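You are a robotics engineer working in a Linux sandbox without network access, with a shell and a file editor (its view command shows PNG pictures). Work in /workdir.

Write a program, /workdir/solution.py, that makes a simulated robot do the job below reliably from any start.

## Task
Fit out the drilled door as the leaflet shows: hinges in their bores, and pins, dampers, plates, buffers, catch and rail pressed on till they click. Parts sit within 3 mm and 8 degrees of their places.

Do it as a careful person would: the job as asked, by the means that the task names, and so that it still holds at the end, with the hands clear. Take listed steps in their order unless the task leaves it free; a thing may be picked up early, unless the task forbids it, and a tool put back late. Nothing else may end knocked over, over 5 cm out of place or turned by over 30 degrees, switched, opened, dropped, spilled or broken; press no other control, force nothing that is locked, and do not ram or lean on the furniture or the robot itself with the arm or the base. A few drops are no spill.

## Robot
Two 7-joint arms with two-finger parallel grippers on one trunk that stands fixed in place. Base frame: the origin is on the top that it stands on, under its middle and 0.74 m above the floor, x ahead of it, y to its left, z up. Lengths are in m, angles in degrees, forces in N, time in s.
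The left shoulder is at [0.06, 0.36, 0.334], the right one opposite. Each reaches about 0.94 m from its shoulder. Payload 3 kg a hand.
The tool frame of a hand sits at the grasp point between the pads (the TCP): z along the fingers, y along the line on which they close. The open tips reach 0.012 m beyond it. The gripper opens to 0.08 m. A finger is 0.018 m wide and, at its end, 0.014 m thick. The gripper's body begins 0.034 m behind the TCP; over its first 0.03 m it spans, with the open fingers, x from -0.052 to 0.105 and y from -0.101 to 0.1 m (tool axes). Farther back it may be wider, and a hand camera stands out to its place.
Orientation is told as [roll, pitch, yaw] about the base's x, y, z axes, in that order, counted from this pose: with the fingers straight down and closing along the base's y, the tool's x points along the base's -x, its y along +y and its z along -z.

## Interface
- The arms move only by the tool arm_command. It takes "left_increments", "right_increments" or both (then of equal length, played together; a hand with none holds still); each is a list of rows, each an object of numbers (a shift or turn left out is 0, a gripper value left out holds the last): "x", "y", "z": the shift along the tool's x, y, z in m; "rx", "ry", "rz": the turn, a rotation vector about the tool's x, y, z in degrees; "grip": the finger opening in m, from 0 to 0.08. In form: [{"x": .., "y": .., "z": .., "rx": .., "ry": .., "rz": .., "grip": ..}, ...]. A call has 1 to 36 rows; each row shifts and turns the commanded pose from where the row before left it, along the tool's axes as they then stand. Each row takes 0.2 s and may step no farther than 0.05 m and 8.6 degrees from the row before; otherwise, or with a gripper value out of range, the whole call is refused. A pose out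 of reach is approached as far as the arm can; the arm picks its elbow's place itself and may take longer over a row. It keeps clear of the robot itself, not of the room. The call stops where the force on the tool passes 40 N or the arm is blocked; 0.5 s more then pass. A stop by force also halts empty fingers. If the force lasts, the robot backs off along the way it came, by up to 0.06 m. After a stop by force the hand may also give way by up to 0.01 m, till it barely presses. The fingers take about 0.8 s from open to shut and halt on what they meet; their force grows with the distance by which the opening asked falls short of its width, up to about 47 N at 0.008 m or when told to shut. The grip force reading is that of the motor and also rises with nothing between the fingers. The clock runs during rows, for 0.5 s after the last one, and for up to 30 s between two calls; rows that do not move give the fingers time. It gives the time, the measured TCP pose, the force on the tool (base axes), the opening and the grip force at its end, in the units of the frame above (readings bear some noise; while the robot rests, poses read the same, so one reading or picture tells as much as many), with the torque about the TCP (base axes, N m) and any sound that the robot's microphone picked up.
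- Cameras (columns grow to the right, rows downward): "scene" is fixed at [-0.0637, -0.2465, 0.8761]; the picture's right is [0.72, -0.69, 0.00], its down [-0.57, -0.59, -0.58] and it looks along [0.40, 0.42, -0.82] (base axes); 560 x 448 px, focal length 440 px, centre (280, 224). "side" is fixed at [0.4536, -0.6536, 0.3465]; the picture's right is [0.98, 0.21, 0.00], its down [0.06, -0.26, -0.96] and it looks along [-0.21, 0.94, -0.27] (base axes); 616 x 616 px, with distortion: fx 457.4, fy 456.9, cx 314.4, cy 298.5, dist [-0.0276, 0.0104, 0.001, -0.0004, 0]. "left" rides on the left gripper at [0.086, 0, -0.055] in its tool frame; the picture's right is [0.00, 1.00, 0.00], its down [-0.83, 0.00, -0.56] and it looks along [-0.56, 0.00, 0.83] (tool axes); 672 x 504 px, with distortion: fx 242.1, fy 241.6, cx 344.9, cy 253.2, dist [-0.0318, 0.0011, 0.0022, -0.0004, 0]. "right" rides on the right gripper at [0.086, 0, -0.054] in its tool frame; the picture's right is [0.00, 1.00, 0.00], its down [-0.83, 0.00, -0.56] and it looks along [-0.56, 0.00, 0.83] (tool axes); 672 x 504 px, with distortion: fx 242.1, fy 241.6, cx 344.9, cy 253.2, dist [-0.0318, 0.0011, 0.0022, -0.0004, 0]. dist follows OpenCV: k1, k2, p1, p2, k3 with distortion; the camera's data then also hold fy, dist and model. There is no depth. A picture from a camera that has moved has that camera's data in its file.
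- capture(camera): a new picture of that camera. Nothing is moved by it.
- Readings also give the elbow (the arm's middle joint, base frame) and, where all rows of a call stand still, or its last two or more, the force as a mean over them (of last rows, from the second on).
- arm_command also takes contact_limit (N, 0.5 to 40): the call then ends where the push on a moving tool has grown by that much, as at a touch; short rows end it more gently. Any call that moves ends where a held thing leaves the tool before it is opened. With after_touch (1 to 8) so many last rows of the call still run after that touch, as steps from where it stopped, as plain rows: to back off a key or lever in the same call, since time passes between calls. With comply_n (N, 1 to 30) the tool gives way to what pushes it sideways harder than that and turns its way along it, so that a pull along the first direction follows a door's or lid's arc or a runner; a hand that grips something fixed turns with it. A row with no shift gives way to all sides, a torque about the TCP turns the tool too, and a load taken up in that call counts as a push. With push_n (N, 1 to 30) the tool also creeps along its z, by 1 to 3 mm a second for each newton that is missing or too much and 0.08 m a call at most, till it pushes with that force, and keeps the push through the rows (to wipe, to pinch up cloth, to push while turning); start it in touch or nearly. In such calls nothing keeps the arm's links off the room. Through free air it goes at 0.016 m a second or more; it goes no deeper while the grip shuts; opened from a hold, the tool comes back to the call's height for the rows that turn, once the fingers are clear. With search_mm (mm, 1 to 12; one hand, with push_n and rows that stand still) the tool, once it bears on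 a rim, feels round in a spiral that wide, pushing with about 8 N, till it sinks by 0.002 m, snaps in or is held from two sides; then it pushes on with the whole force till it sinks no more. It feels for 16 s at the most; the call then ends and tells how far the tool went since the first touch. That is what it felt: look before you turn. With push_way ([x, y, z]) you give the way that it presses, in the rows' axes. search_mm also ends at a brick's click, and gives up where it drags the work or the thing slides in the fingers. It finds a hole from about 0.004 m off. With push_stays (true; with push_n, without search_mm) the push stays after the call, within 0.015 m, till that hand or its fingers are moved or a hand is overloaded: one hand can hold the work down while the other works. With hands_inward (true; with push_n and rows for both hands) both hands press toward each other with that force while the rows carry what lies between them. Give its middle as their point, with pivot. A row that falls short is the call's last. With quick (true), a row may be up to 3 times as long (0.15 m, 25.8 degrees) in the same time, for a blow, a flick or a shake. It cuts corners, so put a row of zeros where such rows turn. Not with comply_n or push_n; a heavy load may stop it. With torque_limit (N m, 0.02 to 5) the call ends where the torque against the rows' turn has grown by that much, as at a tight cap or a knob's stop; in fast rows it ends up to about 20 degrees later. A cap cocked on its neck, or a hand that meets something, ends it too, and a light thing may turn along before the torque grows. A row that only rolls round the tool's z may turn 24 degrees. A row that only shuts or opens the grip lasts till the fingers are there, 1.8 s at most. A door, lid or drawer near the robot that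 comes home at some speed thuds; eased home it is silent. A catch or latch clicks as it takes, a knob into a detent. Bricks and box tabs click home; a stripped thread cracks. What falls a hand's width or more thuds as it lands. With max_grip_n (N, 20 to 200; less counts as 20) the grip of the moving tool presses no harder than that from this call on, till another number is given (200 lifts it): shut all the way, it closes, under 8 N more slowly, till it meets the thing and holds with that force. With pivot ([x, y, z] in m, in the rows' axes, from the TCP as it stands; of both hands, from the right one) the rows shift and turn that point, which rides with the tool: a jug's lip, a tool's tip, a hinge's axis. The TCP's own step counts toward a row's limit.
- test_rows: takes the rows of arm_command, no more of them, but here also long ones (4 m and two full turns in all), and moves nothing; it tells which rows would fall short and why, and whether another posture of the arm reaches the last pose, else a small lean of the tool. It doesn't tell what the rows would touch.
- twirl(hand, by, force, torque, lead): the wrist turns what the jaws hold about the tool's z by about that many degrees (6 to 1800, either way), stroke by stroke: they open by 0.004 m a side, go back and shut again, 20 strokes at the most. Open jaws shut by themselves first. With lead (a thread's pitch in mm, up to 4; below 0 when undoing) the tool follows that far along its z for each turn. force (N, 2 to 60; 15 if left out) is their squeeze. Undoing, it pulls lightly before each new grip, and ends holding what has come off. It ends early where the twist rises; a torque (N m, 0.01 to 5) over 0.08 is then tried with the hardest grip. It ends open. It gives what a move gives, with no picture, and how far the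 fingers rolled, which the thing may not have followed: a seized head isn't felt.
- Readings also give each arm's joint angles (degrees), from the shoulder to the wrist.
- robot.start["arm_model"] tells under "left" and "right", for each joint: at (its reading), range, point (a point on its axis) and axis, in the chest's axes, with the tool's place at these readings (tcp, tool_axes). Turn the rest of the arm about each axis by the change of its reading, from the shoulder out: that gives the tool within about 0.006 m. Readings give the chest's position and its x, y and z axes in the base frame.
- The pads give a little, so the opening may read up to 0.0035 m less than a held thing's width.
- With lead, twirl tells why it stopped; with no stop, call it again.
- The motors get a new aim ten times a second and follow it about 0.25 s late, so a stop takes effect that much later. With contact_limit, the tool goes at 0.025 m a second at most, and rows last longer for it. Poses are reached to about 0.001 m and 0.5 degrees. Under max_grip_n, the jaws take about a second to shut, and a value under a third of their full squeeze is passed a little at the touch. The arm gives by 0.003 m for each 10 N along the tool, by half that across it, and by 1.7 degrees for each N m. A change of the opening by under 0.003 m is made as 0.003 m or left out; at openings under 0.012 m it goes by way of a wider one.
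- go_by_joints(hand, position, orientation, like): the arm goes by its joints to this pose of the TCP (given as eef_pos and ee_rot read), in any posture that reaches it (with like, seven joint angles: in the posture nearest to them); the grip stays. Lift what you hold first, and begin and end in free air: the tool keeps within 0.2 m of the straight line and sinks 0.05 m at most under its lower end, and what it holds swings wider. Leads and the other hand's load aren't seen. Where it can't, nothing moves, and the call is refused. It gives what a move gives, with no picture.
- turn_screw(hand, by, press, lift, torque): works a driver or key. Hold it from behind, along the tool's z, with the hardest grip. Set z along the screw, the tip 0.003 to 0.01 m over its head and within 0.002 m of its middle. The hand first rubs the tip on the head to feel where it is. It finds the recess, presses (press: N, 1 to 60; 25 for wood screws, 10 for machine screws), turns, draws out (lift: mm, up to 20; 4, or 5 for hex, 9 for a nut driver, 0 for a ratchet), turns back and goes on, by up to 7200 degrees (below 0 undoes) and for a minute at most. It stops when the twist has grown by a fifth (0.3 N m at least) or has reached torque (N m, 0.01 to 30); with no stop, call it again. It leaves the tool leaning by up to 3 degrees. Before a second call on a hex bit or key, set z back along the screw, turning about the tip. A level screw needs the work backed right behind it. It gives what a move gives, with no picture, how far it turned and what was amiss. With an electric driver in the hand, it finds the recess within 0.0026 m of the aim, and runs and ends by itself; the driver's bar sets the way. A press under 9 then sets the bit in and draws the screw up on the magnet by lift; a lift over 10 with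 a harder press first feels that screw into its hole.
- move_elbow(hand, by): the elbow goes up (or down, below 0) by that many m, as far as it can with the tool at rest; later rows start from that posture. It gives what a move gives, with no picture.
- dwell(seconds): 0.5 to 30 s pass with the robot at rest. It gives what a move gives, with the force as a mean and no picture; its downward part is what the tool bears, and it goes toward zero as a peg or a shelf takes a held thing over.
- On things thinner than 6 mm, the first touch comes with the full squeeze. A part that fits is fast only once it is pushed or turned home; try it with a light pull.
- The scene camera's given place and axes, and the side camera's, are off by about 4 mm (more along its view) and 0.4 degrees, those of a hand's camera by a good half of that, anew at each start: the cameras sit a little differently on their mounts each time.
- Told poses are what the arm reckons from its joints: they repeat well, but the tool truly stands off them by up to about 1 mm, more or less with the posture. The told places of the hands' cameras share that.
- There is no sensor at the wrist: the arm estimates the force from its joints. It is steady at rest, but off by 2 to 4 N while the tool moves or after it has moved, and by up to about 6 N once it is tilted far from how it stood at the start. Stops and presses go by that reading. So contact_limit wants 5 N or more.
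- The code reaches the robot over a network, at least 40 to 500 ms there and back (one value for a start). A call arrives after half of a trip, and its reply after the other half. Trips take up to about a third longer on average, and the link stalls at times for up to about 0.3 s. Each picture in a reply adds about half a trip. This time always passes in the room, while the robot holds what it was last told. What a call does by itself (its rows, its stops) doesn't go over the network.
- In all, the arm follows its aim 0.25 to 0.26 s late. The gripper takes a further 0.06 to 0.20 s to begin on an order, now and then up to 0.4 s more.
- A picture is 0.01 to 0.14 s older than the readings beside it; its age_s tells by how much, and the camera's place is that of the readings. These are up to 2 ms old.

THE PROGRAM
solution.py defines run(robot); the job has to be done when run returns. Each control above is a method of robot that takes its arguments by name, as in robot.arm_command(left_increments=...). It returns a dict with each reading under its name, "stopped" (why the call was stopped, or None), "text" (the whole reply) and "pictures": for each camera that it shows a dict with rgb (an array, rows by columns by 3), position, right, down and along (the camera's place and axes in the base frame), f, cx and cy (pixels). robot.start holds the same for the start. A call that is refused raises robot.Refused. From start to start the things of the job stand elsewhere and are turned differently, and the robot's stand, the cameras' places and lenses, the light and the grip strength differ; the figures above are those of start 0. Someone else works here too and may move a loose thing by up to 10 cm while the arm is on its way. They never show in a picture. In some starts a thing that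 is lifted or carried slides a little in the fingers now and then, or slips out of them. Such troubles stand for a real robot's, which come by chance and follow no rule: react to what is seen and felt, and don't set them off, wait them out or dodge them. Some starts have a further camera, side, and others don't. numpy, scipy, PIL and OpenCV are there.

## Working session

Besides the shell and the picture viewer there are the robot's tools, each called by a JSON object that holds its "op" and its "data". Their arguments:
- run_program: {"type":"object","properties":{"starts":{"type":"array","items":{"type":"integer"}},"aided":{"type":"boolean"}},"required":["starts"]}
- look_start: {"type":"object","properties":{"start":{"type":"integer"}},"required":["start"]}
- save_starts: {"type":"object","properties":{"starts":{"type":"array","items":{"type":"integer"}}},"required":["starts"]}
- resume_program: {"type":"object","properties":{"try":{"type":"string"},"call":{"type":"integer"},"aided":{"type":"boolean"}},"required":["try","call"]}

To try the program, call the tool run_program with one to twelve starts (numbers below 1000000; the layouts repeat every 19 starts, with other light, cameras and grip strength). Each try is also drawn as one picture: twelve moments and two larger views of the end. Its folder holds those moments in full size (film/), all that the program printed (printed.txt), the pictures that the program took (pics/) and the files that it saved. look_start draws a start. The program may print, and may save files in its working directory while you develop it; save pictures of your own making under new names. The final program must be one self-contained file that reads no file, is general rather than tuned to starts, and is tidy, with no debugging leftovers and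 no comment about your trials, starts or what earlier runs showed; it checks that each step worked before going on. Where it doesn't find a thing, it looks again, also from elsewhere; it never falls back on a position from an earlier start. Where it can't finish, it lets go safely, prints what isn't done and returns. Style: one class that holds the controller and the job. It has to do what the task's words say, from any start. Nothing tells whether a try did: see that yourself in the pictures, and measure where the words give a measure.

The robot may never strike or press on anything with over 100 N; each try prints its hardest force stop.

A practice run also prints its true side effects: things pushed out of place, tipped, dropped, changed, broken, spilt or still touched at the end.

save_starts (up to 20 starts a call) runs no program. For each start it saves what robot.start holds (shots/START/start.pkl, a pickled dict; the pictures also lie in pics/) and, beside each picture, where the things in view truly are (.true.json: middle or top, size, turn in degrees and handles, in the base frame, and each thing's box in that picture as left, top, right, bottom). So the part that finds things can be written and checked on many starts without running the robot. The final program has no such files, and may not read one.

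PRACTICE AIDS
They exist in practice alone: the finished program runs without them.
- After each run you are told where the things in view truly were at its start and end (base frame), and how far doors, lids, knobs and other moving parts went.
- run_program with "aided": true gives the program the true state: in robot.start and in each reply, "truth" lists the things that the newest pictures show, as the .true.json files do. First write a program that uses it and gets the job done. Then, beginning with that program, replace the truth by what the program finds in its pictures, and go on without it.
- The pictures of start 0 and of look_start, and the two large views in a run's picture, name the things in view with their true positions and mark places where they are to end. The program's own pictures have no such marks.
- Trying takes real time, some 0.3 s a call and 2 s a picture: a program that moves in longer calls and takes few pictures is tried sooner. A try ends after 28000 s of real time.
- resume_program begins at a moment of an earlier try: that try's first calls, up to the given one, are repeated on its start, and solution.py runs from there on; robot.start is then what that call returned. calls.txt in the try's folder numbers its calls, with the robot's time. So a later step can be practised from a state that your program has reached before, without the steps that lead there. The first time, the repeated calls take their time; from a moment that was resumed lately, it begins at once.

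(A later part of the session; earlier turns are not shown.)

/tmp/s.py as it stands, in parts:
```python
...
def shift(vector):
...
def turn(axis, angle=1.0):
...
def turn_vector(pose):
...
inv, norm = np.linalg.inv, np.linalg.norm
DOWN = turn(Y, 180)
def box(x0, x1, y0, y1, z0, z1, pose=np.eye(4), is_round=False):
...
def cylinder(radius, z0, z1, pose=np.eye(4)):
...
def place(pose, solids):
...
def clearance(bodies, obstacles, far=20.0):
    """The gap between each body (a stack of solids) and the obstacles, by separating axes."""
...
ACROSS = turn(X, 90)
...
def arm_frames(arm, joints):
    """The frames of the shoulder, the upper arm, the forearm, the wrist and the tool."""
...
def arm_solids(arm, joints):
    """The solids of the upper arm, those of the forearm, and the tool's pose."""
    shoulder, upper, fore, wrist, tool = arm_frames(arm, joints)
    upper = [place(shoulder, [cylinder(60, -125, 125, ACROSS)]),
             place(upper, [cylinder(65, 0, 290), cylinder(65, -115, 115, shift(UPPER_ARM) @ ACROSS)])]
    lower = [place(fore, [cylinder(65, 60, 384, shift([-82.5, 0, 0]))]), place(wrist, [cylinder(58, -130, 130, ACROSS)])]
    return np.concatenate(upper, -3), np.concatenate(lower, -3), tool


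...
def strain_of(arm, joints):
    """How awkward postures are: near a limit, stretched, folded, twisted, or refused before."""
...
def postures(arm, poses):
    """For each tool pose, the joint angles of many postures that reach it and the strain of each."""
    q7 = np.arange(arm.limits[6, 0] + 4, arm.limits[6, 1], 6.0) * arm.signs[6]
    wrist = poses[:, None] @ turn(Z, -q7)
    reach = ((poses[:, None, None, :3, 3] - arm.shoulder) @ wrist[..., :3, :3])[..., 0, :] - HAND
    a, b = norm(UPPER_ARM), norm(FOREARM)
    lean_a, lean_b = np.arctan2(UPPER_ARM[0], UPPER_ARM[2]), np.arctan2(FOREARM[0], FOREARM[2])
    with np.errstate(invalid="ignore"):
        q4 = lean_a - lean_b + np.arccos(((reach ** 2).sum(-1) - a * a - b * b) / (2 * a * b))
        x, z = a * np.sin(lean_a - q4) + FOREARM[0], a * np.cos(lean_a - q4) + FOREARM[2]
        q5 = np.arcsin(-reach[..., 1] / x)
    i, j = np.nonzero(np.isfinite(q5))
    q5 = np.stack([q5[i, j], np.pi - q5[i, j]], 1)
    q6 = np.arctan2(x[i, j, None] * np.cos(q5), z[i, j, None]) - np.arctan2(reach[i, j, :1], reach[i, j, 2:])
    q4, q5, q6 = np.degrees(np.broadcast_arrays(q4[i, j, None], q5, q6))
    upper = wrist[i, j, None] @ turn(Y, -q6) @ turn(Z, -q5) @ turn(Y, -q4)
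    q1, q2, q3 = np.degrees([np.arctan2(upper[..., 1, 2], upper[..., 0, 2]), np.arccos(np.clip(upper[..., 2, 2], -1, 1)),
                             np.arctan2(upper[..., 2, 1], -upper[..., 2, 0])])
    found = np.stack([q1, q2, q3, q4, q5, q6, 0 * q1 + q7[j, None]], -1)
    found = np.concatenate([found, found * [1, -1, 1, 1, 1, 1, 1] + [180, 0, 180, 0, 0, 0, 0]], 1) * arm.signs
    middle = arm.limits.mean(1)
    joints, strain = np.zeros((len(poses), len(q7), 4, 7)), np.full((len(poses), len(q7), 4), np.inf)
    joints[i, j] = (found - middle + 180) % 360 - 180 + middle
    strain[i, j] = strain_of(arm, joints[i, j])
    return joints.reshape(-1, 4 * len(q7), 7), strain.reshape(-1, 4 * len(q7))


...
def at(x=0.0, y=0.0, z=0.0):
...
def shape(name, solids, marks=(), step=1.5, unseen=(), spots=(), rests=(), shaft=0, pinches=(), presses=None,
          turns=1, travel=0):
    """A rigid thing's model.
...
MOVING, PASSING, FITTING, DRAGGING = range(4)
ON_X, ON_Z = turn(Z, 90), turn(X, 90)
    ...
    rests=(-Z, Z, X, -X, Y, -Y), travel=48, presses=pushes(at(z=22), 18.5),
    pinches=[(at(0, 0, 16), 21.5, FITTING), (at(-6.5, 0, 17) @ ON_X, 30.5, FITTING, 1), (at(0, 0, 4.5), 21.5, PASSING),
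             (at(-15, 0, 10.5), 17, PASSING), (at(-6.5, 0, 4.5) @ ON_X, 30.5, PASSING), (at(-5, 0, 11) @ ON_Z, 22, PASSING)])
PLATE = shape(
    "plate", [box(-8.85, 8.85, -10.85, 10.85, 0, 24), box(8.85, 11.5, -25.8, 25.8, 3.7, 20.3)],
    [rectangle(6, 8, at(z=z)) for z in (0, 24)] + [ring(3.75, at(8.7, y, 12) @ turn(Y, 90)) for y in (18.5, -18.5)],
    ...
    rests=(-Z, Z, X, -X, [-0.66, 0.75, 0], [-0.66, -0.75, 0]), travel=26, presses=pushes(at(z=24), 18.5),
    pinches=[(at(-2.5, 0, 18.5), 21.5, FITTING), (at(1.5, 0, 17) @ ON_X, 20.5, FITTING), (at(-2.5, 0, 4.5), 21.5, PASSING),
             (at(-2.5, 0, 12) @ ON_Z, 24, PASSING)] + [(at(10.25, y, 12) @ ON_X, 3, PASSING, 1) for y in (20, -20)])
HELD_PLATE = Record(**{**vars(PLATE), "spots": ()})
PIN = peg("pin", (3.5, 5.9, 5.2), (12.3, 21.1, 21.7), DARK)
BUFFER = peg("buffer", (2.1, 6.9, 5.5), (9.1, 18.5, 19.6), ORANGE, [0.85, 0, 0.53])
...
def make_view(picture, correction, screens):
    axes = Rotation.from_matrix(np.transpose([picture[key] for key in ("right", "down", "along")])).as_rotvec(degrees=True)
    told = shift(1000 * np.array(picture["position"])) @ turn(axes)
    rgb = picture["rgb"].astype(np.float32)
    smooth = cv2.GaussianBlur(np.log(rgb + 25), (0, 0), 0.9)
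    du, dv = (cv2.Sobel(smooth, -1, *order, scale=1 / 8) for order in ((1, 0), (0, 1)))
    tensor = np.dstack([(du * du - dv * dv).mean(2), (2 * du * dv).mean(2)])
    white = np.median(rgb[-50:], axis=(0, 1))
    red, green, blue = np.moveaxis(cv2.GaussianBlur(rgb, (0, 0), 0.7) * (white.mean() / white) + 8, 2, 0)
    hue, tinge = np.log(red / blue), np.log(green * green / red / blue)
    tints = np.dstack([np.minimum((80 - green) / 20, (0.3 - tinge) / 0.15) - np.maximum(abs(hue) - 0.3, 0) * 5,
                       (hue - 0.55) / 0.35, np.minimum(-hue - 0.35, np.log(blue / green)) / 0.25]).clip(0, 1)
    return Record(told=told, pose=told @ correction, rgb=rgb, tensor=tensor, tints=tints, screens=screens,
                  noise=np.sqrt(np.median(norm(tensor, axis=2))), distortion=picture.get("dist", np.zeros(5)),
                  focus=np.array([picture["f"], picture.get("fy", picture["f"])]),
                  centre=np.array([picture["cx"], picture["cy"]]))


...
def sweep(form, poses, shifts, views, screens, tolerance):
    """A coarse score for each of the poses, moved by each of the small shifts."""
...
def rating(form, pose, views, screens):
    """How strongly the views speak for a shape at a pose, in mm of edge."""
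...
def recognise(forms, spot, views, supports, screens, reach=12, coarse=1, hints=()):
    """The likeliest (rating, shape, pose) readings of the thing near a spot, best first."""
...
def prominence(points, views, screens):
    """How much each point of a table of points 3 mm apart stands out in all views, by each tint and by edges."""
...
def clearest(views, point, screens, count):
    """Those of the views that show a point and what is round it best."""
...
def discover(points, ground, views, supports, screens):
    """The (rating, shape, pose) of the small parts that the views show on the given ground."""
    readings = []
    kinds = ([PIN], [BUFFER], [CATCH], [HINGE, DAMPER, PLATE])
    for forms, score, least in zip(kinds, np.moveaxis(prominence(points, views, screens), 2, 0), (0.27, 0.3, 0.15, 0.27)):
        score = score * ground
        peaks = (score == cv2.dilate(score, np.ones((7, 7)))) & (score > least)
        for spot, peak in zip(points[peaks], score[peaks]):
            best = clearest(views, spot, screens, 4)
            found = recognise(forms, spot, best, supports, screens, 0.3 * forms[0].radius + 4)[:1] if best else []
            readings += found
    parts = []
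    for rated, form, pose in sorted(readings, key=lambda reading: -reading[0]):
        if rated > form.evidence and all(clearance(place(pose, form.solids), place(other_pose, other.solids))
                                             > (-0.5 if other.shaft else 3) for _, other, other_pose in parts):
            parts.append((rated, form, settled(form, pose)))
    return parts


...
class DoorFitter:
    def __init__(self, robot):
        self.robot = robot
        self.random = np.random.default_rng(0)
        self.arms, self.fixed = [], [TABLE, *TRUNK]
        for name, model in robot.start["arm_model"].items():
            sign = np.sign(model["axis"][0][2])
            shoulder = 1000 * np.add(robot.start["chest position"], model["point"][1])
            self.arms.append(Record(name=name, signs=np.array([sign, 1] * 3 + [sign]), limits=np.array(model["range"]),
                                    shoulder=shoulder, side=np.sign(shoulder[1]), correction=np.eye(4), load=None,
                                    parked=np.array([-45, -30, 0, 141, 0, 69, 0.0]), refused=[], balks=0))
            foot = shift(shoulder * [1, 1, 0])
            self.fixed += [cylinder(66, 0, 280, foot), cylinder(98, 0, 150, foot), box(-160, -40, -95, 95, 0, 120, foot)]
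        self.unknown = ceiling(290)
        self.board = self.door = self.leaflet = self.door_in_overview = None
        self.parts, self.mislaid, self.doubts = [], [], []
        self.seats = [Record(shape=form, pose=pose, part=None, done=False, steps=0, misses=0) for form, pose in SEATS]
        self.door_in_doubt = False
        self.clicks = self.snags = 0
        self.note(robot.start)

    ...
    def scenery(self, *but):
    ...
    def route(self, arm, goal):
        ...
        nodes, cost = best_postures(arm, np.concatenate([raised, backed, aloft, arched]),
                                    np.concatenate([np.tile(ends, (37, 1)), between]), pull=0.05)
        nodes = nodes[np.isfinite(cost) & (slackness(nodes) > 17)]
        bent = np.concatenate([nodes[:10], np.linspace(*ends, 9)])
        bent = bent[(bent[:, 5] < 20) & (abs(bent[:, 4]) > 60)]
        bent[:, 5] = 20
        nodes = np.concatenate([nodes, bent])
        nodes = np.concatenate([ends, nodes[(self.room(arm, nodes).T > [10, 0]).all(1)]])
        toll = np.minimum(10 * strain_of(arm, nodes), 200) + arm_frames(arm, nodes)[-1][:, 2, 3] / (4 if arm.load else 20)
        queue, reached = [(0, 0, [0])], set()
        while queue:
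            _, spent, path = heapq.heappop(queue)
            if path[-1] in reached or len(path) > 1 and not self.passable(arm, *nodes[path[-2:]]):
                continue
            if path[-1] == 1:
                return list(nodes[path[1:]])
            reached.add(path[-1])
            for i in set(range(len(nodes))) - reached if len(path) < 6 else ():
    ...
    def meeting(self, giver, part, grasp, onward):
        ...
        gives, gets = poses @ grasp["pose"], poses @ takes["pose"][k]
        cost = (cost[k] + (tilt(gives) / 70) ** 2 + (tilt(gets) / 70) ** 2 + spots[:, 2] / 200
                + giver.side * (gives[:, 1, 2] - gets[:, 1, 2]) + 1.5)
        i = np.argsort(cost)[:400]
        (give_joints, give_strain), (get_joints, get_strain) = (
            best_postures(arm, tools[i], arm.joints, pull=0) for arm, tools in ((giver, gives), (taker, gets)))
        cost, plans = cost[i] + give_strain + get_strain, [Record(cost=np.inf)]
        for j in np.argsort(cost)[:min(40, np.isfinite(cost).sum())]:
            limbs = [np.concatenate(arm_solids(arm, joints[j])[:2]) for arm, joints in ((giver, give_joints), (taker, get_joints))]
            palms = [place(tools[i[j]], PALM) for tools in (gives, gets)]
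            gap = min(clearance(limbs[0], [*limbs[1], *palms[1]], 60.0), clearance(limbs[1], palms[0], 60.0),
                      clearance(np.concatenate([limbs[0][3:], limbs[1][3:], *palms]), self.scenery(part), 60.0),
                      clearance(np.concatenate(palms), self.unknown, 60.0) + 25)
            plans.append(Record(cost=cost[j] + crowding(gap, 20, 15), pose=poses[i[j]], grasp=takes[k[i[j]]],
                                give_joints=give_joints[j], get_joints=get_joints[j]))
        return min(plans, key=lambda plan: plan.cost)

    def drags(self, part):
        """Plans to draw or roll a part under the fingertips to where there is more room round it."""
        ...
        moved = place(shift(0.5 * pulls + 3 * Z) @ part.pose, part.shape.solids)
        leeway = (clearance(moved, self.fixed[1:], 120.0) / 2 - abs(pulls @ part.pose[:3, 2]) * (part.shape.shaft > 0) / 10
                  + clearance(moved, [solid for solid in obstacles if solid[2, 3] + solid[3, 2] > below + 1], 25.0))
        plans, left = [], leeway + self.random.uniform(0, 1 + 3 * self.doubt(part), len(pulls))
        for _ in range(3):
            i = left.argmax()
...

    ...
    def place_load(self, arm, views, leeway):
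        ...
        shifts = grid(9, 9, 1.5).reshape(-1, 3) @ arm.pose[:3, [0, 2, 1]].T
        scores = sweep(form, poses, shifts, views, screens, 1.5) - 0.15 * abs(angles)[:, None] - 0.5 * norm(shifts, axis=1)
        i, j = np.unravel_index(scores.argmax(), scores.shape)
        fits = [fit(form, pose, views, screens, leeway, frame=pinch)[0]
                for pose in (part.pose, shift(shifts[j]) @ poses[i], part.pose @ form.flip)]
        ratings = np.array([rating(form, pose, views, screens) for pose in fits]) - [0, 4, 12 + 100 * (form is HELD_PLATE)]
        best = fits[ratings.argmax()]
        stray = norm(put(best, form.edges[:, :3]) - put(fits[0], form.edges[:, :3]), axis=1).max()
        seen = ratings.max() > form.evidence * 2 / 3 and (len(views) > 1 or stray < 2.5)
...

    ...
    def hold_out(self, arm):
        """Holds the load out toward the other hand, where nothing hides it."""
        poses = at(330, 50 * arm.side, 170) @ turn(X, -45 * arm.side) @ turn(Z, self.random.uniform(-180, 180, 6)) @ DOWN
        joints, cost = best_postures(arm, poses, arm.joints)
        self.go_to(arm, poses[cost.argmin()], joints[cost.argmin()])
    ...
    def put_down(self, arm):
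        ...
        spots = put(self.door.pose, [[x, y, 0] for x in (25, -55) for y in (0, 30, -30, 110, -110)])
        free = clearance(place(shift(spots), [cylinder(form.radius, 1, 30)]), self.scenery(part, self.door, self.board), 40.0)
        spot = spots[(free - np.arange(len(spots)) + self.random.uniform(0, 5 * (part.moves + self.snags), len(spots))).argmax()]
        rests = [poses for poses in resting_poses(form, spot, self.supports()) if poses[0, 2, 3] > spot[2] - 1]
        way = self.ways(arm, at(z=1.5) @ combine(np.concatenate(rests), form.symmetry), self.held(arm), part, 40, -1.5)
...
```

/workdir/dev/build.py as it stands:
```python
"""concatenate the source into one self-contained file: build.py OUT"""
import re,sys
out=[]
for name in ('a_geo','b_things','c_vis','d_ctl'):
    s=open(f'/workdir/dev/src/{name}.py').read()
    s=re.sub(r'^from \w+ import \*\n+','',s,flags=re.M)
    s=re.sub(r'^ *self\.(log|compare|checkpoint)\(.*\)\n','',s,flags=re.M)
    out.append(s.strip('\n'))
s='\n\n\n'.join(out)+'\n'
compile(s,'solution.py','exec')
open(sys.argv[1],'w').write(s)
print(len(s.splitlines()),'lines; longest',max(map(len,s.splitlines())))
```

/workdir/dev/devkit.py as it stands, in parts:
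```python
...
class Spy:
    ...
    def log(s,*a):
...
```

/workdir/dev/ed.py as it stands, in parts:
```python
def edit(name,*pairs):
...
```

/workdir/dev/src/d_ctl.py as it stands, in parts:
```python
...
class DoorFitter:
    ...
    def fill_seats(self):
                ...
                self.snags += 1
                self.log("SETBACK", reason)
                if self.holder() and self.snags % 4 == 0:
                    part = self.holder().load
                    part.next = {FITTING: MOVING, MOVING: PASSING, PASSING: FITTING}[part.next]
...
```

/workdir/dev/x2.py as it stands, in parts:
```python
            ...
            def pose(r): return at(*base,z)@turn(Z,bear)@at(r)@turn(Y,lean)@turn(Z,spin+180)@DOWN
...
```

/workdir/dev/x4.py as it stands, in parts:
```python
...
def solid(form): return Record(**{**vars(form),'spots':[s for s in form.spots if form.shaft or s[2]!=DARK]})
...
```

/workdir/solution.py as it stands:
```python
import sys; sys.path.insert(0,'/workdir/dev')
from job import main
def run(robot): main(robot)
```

```bash
cd /workdir/dev; cat > e1.py <<'E'
from ed import *
edit('a_geo',
'''    lower = [place(fore, [cylinder(65, 60, 384, shift([-82.5, 0, 0]))]), place(wrist, [cylinder(58, -130, 130, ACROSS)])]
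''','''    lower = [place(fore, [cylinder(65, 60, 384, shift([-82.5, 0, 0]))]),
             place(wrist, [cylinder(58, -130, 130, ACROSS)])]
''',
'''    q1, q2, q3 = np.degrees([np.arctan2(upper[..., 1, 2], upper[..., 0, 2]), np.arccos(np.clip(upper[..., 2, 2], -1, 1)),
''','''    q1, q2, q3 = np.degrees([np.arctan2(upper[..., 1, 2], upper[..., 0, 2]),
                             np.arccos(np.clip(upper[..., 2, 2], -1, 1)),
''')
edit('b_things',
'''    pinches=[(at(0, 0, 16), 21.5, FITTING), (at(-6.5, 0, 17) @ ON_X, 30.5, FITTING, 1), (at(0, 0, 4.5), 21.5, PASSING),
             (at(-15, 0, 10.5), 17, PASSING), (at(-6.5, 0, 4.5) @ ON_X, 30.5, PASSING), (at(-5, 0, 11) @ ON_Z, 22, PASSING)])
''','''    pinches=[(at(0, 0, 16), 21.5, FITTING), (at(-6.5, 0, 17) @ ON_X, 30.5, FITTING, 1),
             (at(0, 0, 4.5), 21.5, PASSING), (at(-15, 0, 10.5), 17, PASSING),
             (at(-6.5, 0, 4.5) @ ON_X, 30.5, PASSING), (at(-5, 0, 11) @ ON_Z, 22, PASSING)])
''',
'''    pinches=[(at(-2.5, 0, 18.5), 21.5, FITTING), (at(1.5, 0, 17) @ ON_X, 20.5, FITTING), (at(-2.5, 0, 4.5), 21.5, PASSING),
             (at(-2.5, 0, 12) @ ON_Z, 24, PASSING)] + [(at(10.25, y, 12) @ ON_X, 3, PASSING, 1) for y in (20, -20)])
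''','''    pinches=[(at(-2.5, 0, 18.5), 21.5, FITTING), (at(1.5, 0, 17) @ ON_X, 20.5, FITTING),
             (at(-2.5, 0, 4.5), 21.5, PASSING), (at(-2.5, 0, 12) @ ON_Z, 24, PASSING),
             (at(10.25, 20, 12) @ ON_X, 3, PASSING, 1), (at(10.25, -20, 12) @ ON_X, 3, PASSING, 1)])
''')
edit('c_vis',
'''    axes = Rotation.from_matrix(np.transpose([picture[key] for key in ("right", "down", "along")])).as_rotvec(degrees=True)
    told = shift(1000 * np.array(picture["position"])) @ turn(axes)
''','''    axes = np.transpose([picture[key] for key in ("right", "down", "along")])
    told = shift(1000 * np.array(picture["position"])) @ turn(turn_vector(axes))
''',
'''    for forms, score, least in zip(kinds, np.moveaxis(prominence(points, views, screens), 2, 0), (0.27, 0.3, 0.15, 0.27)):
        score = score * ground
        peaks = (score == cv2.dilate(score, np.ones((7, 7)))) & (score > least)
        for spot, peak in zip(points[peaks], score[peaks]):
            best = clearest(views, spot, screens, 4)
            found = recognise(forms, spot, best, supports, screens, 0.3 * forms[0].radius + 4)[:1] if best else []
            readings += found
''','''    scores = np.moveaxis(prominence(points, views, screens), 2, 0) * ground
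    for forms, score, least in zip(kinds, scores, (0.27, 0.3, 0.15, 0.27)):
        for spot in points[(score == cv2.dilate(score, np.ones((7, 7)))) & (score > least)]:
            if best := clearest(views, spot, screens, 4):
                readings += recognise(forms, spot, best, supports, screens, 0.3 * forms[0].radius + 4)[:1]
''')
edit('d_ctl',
'''            self.fixed += [cylinder(66, 0, 280, foot), cylinder(98, 0, 150, foot), box(-160, -40, -95, 95, 0, 120, foot)]
''','''            self.fixed += [cylinder(66, 0, 280, foot), cylinder(98, 0, 150, foot),
                           box(-160, -40, -95, 95, 0, 120, foot)]
''',
'''        toll = np.minimum(10 * strain_of(arm, nodes), 200) + arm_frames(arm, nodes)[-1][:, 2, 3] / (4 if arm.load else 20)
''','''        heights = arm_frames(arm, nodes)[-1][:, 2, 3]
        toll = np.minimum(10 * strain_of(arm, nodes), 200) + heights / (4 if arm.load else 20)
''',
'''            limbs = [np.concatenate(arm_solids(arm, joints[j])[:2]) for arm, joints in ((giver, give_joints), (taker, get_joints))]
''','''            limbs = [np.concatenate(arm_solids(arm, joints[j])[:2])
                     for arm, joints in ((giver, give_joints), (taker, get_joints))]
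''',
'''        leeway = (clearance(moved, self.fixed[1:], 120.0) / 2 - abs(pulls @ part.pose[:3, 2]) * (part.shape.shaft > 0) / 10
                  + clearance(moved, [solid for solid in obstacles if solid[2, 3] + solid[3, 2] > below + 1], 25.0))
''','''        higher = [solid for solid in obstacles if solid[2, 3] + solid[3, 2] > below + 1]
        leeway = (clearance(moved, self.fixed[1:], 120.0) / 2 + clearance(moved, higher, 25.0)
                  - abs(pulls @ part.pose[:3, 2]) * (part.shape.shaft > 0) / 10)
''',
'''        scores = sweep(form, poses, shifts, views, screens, 1.5) - 0.15 * abs(angles)[:, None] - 0.5 * norm(shifts, axis=1)
''','''        scores = sweep(form, poses, shifts, views, screens, 1.5)
        scores -= 0.15 * abs(angles)[:, None] + 0.5 * norm(shifts, axis=1)
''',
'''        ratings = np.array([rating(form, pose, views, screens) for pose in fits]) - [0, 4, 12 + 100 * (form is HELD_PLATE)]
''','''        ratings = np.array([rating(form, pose, views, screens) for pose in fits])
        ratings -= [0, 4, 12 + 100 * (form is HELD_PLATE)]
''',
'''        poses = at(330, 50 * arm.side, 170) @ turn(X, -45 * arm.side) @ turn(Z, self.random.uniform(-180, 180, 6)) @ DOWN
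''','''        spins = turn(Z, self.random.uniform(-180, 180, 6))
        poses = at(330, 50 * arm.side, 170) @ turn(X, -45 * arm.side) @ spins @ DOWN
''',
'''        free = clearance(place(shift(spots), [cylinder(form.radius, 1, 30)]), self.scenery(part, self.door, self.board), 40.0)
        spot = spots[(free - np.arange(len(spots)) + self.random.uniform(0, 5 * (part.moves + self.snags), len(spots))).argmax()]
''','''        others = self.scenery(part, self.door, self.board)
        free = clearance(place(shift(spots), [cylinder(form.radius, 1, 30)]), others, 40.0)
        variety = self.random.uniform(0, 5 * (part.moves + self.snags), len(spots))
        spot = spots[(free - np.arange(len(spots)) + variety).argmax()]
''',
'''                self.log("SETBACK", reason)
''','''                self.log("SETBACK", reason)
                print("Trying again:", reason)
''')
E
python3 e1.py; python3 build.py /tmp/s.py; python3 lint.py /tmp/s.py; cat devkit.py | head -70
```

```text
1812 lines; longest 120
unused function __init__
['# The rail is fitted with the hand leaning aside and its camera above the bar, so that it sees a post.']
"""dev only: logging robot proxy"""
import sys,time,pickle,json,os; sys.path.insert(0,'/workdir/dev/src')
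import numpy as np
np.set_printoptions(precision=1,suppress=True,linewidth=200)
class Spy:
    def __init__(s,robot):
        s._r=robot; s.start=robot.start; s.Refused=robot.Refused; s.f=open('log.txt','w'); s.t0=time.time(); s.n=0; s.npic=0; s.truth=robot.start.get('truth'); s.last=robot.start
    def log(s,*a):
        print(*[round(x,2) if isinstance(x,float) else x for x in a],file=s.f,flush=True)
    def __getattr__(s,name):
        fn=getattr(s._r,name)
        def call(**kw):
            s.n+=1
            try: r=fn(**kw)
            except s.Refused as e:
                s.n-=1; s.log('#-',name,'REFUSED',e,{k:(np.round(v,3).tolist() if isinstance(v,list) and not isinstance(v[0],dict) else v) for k,v in kw.items()}); raise
            if 'truth' in r: s.truth=r['truth']
            if name=='capture':
                s.npic+=1; return r
            if name=='test_rows':
                s.log('#%d'%s.n,name,r['text']); return r
            s.last=r
            h=kw.get('hand') or ('right' if 'right_increments' in kw else 'left')
            rows=kw.get(h+'_increments',[])
            d=np.array([sum(w.get(k,0) for w in rows)*1000 for k in 'xyz'])
            opt={k:(np.round(v,2).tolist() if k=='push_way' else v) for k,v in kw.items() if k not in ('hand','position','orientation','like',h+'_increments')}
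            extra=[l for l in r['text'].split('\n') if not l.startswith(('left_','right_','chest','time','left j','right j'))]
            extra=' | '.join(extra).replace("the force on the tool changed by as much as was asked; the commanded pose now lies on the row's line, as far along as the tool got",'TOUCH')
            p=np.array(r[h+'_eef_pos'])*1000
            if name=='go_by_joints': what='J err %s dq %.0f'%(p-np.array(kw['position'])*1000,abs(np.array(kw['like'])-r[h+'_joint angles']).max())
            else: what='%s x%d %s %s'%(d,len(rows),[round(w['grip']*1000,1) for w in rows if 'grip' in w][:1] or '',opt or '')
            s.log('#%d t%.0f w%.0f'%(s.n,r['time'],time.time()-s.t0),h[0].upper(),what,'->',p,np.round(r[h+'_ee_rot'],1),'F',np.array(r[h+'_contact_force']),'gap %.1f'%(r[h+'_finger_gap']*1000),'q',np.round(r[h+'_joint angles']).astype(int).tolist(),extra)
            return r
        return call
```

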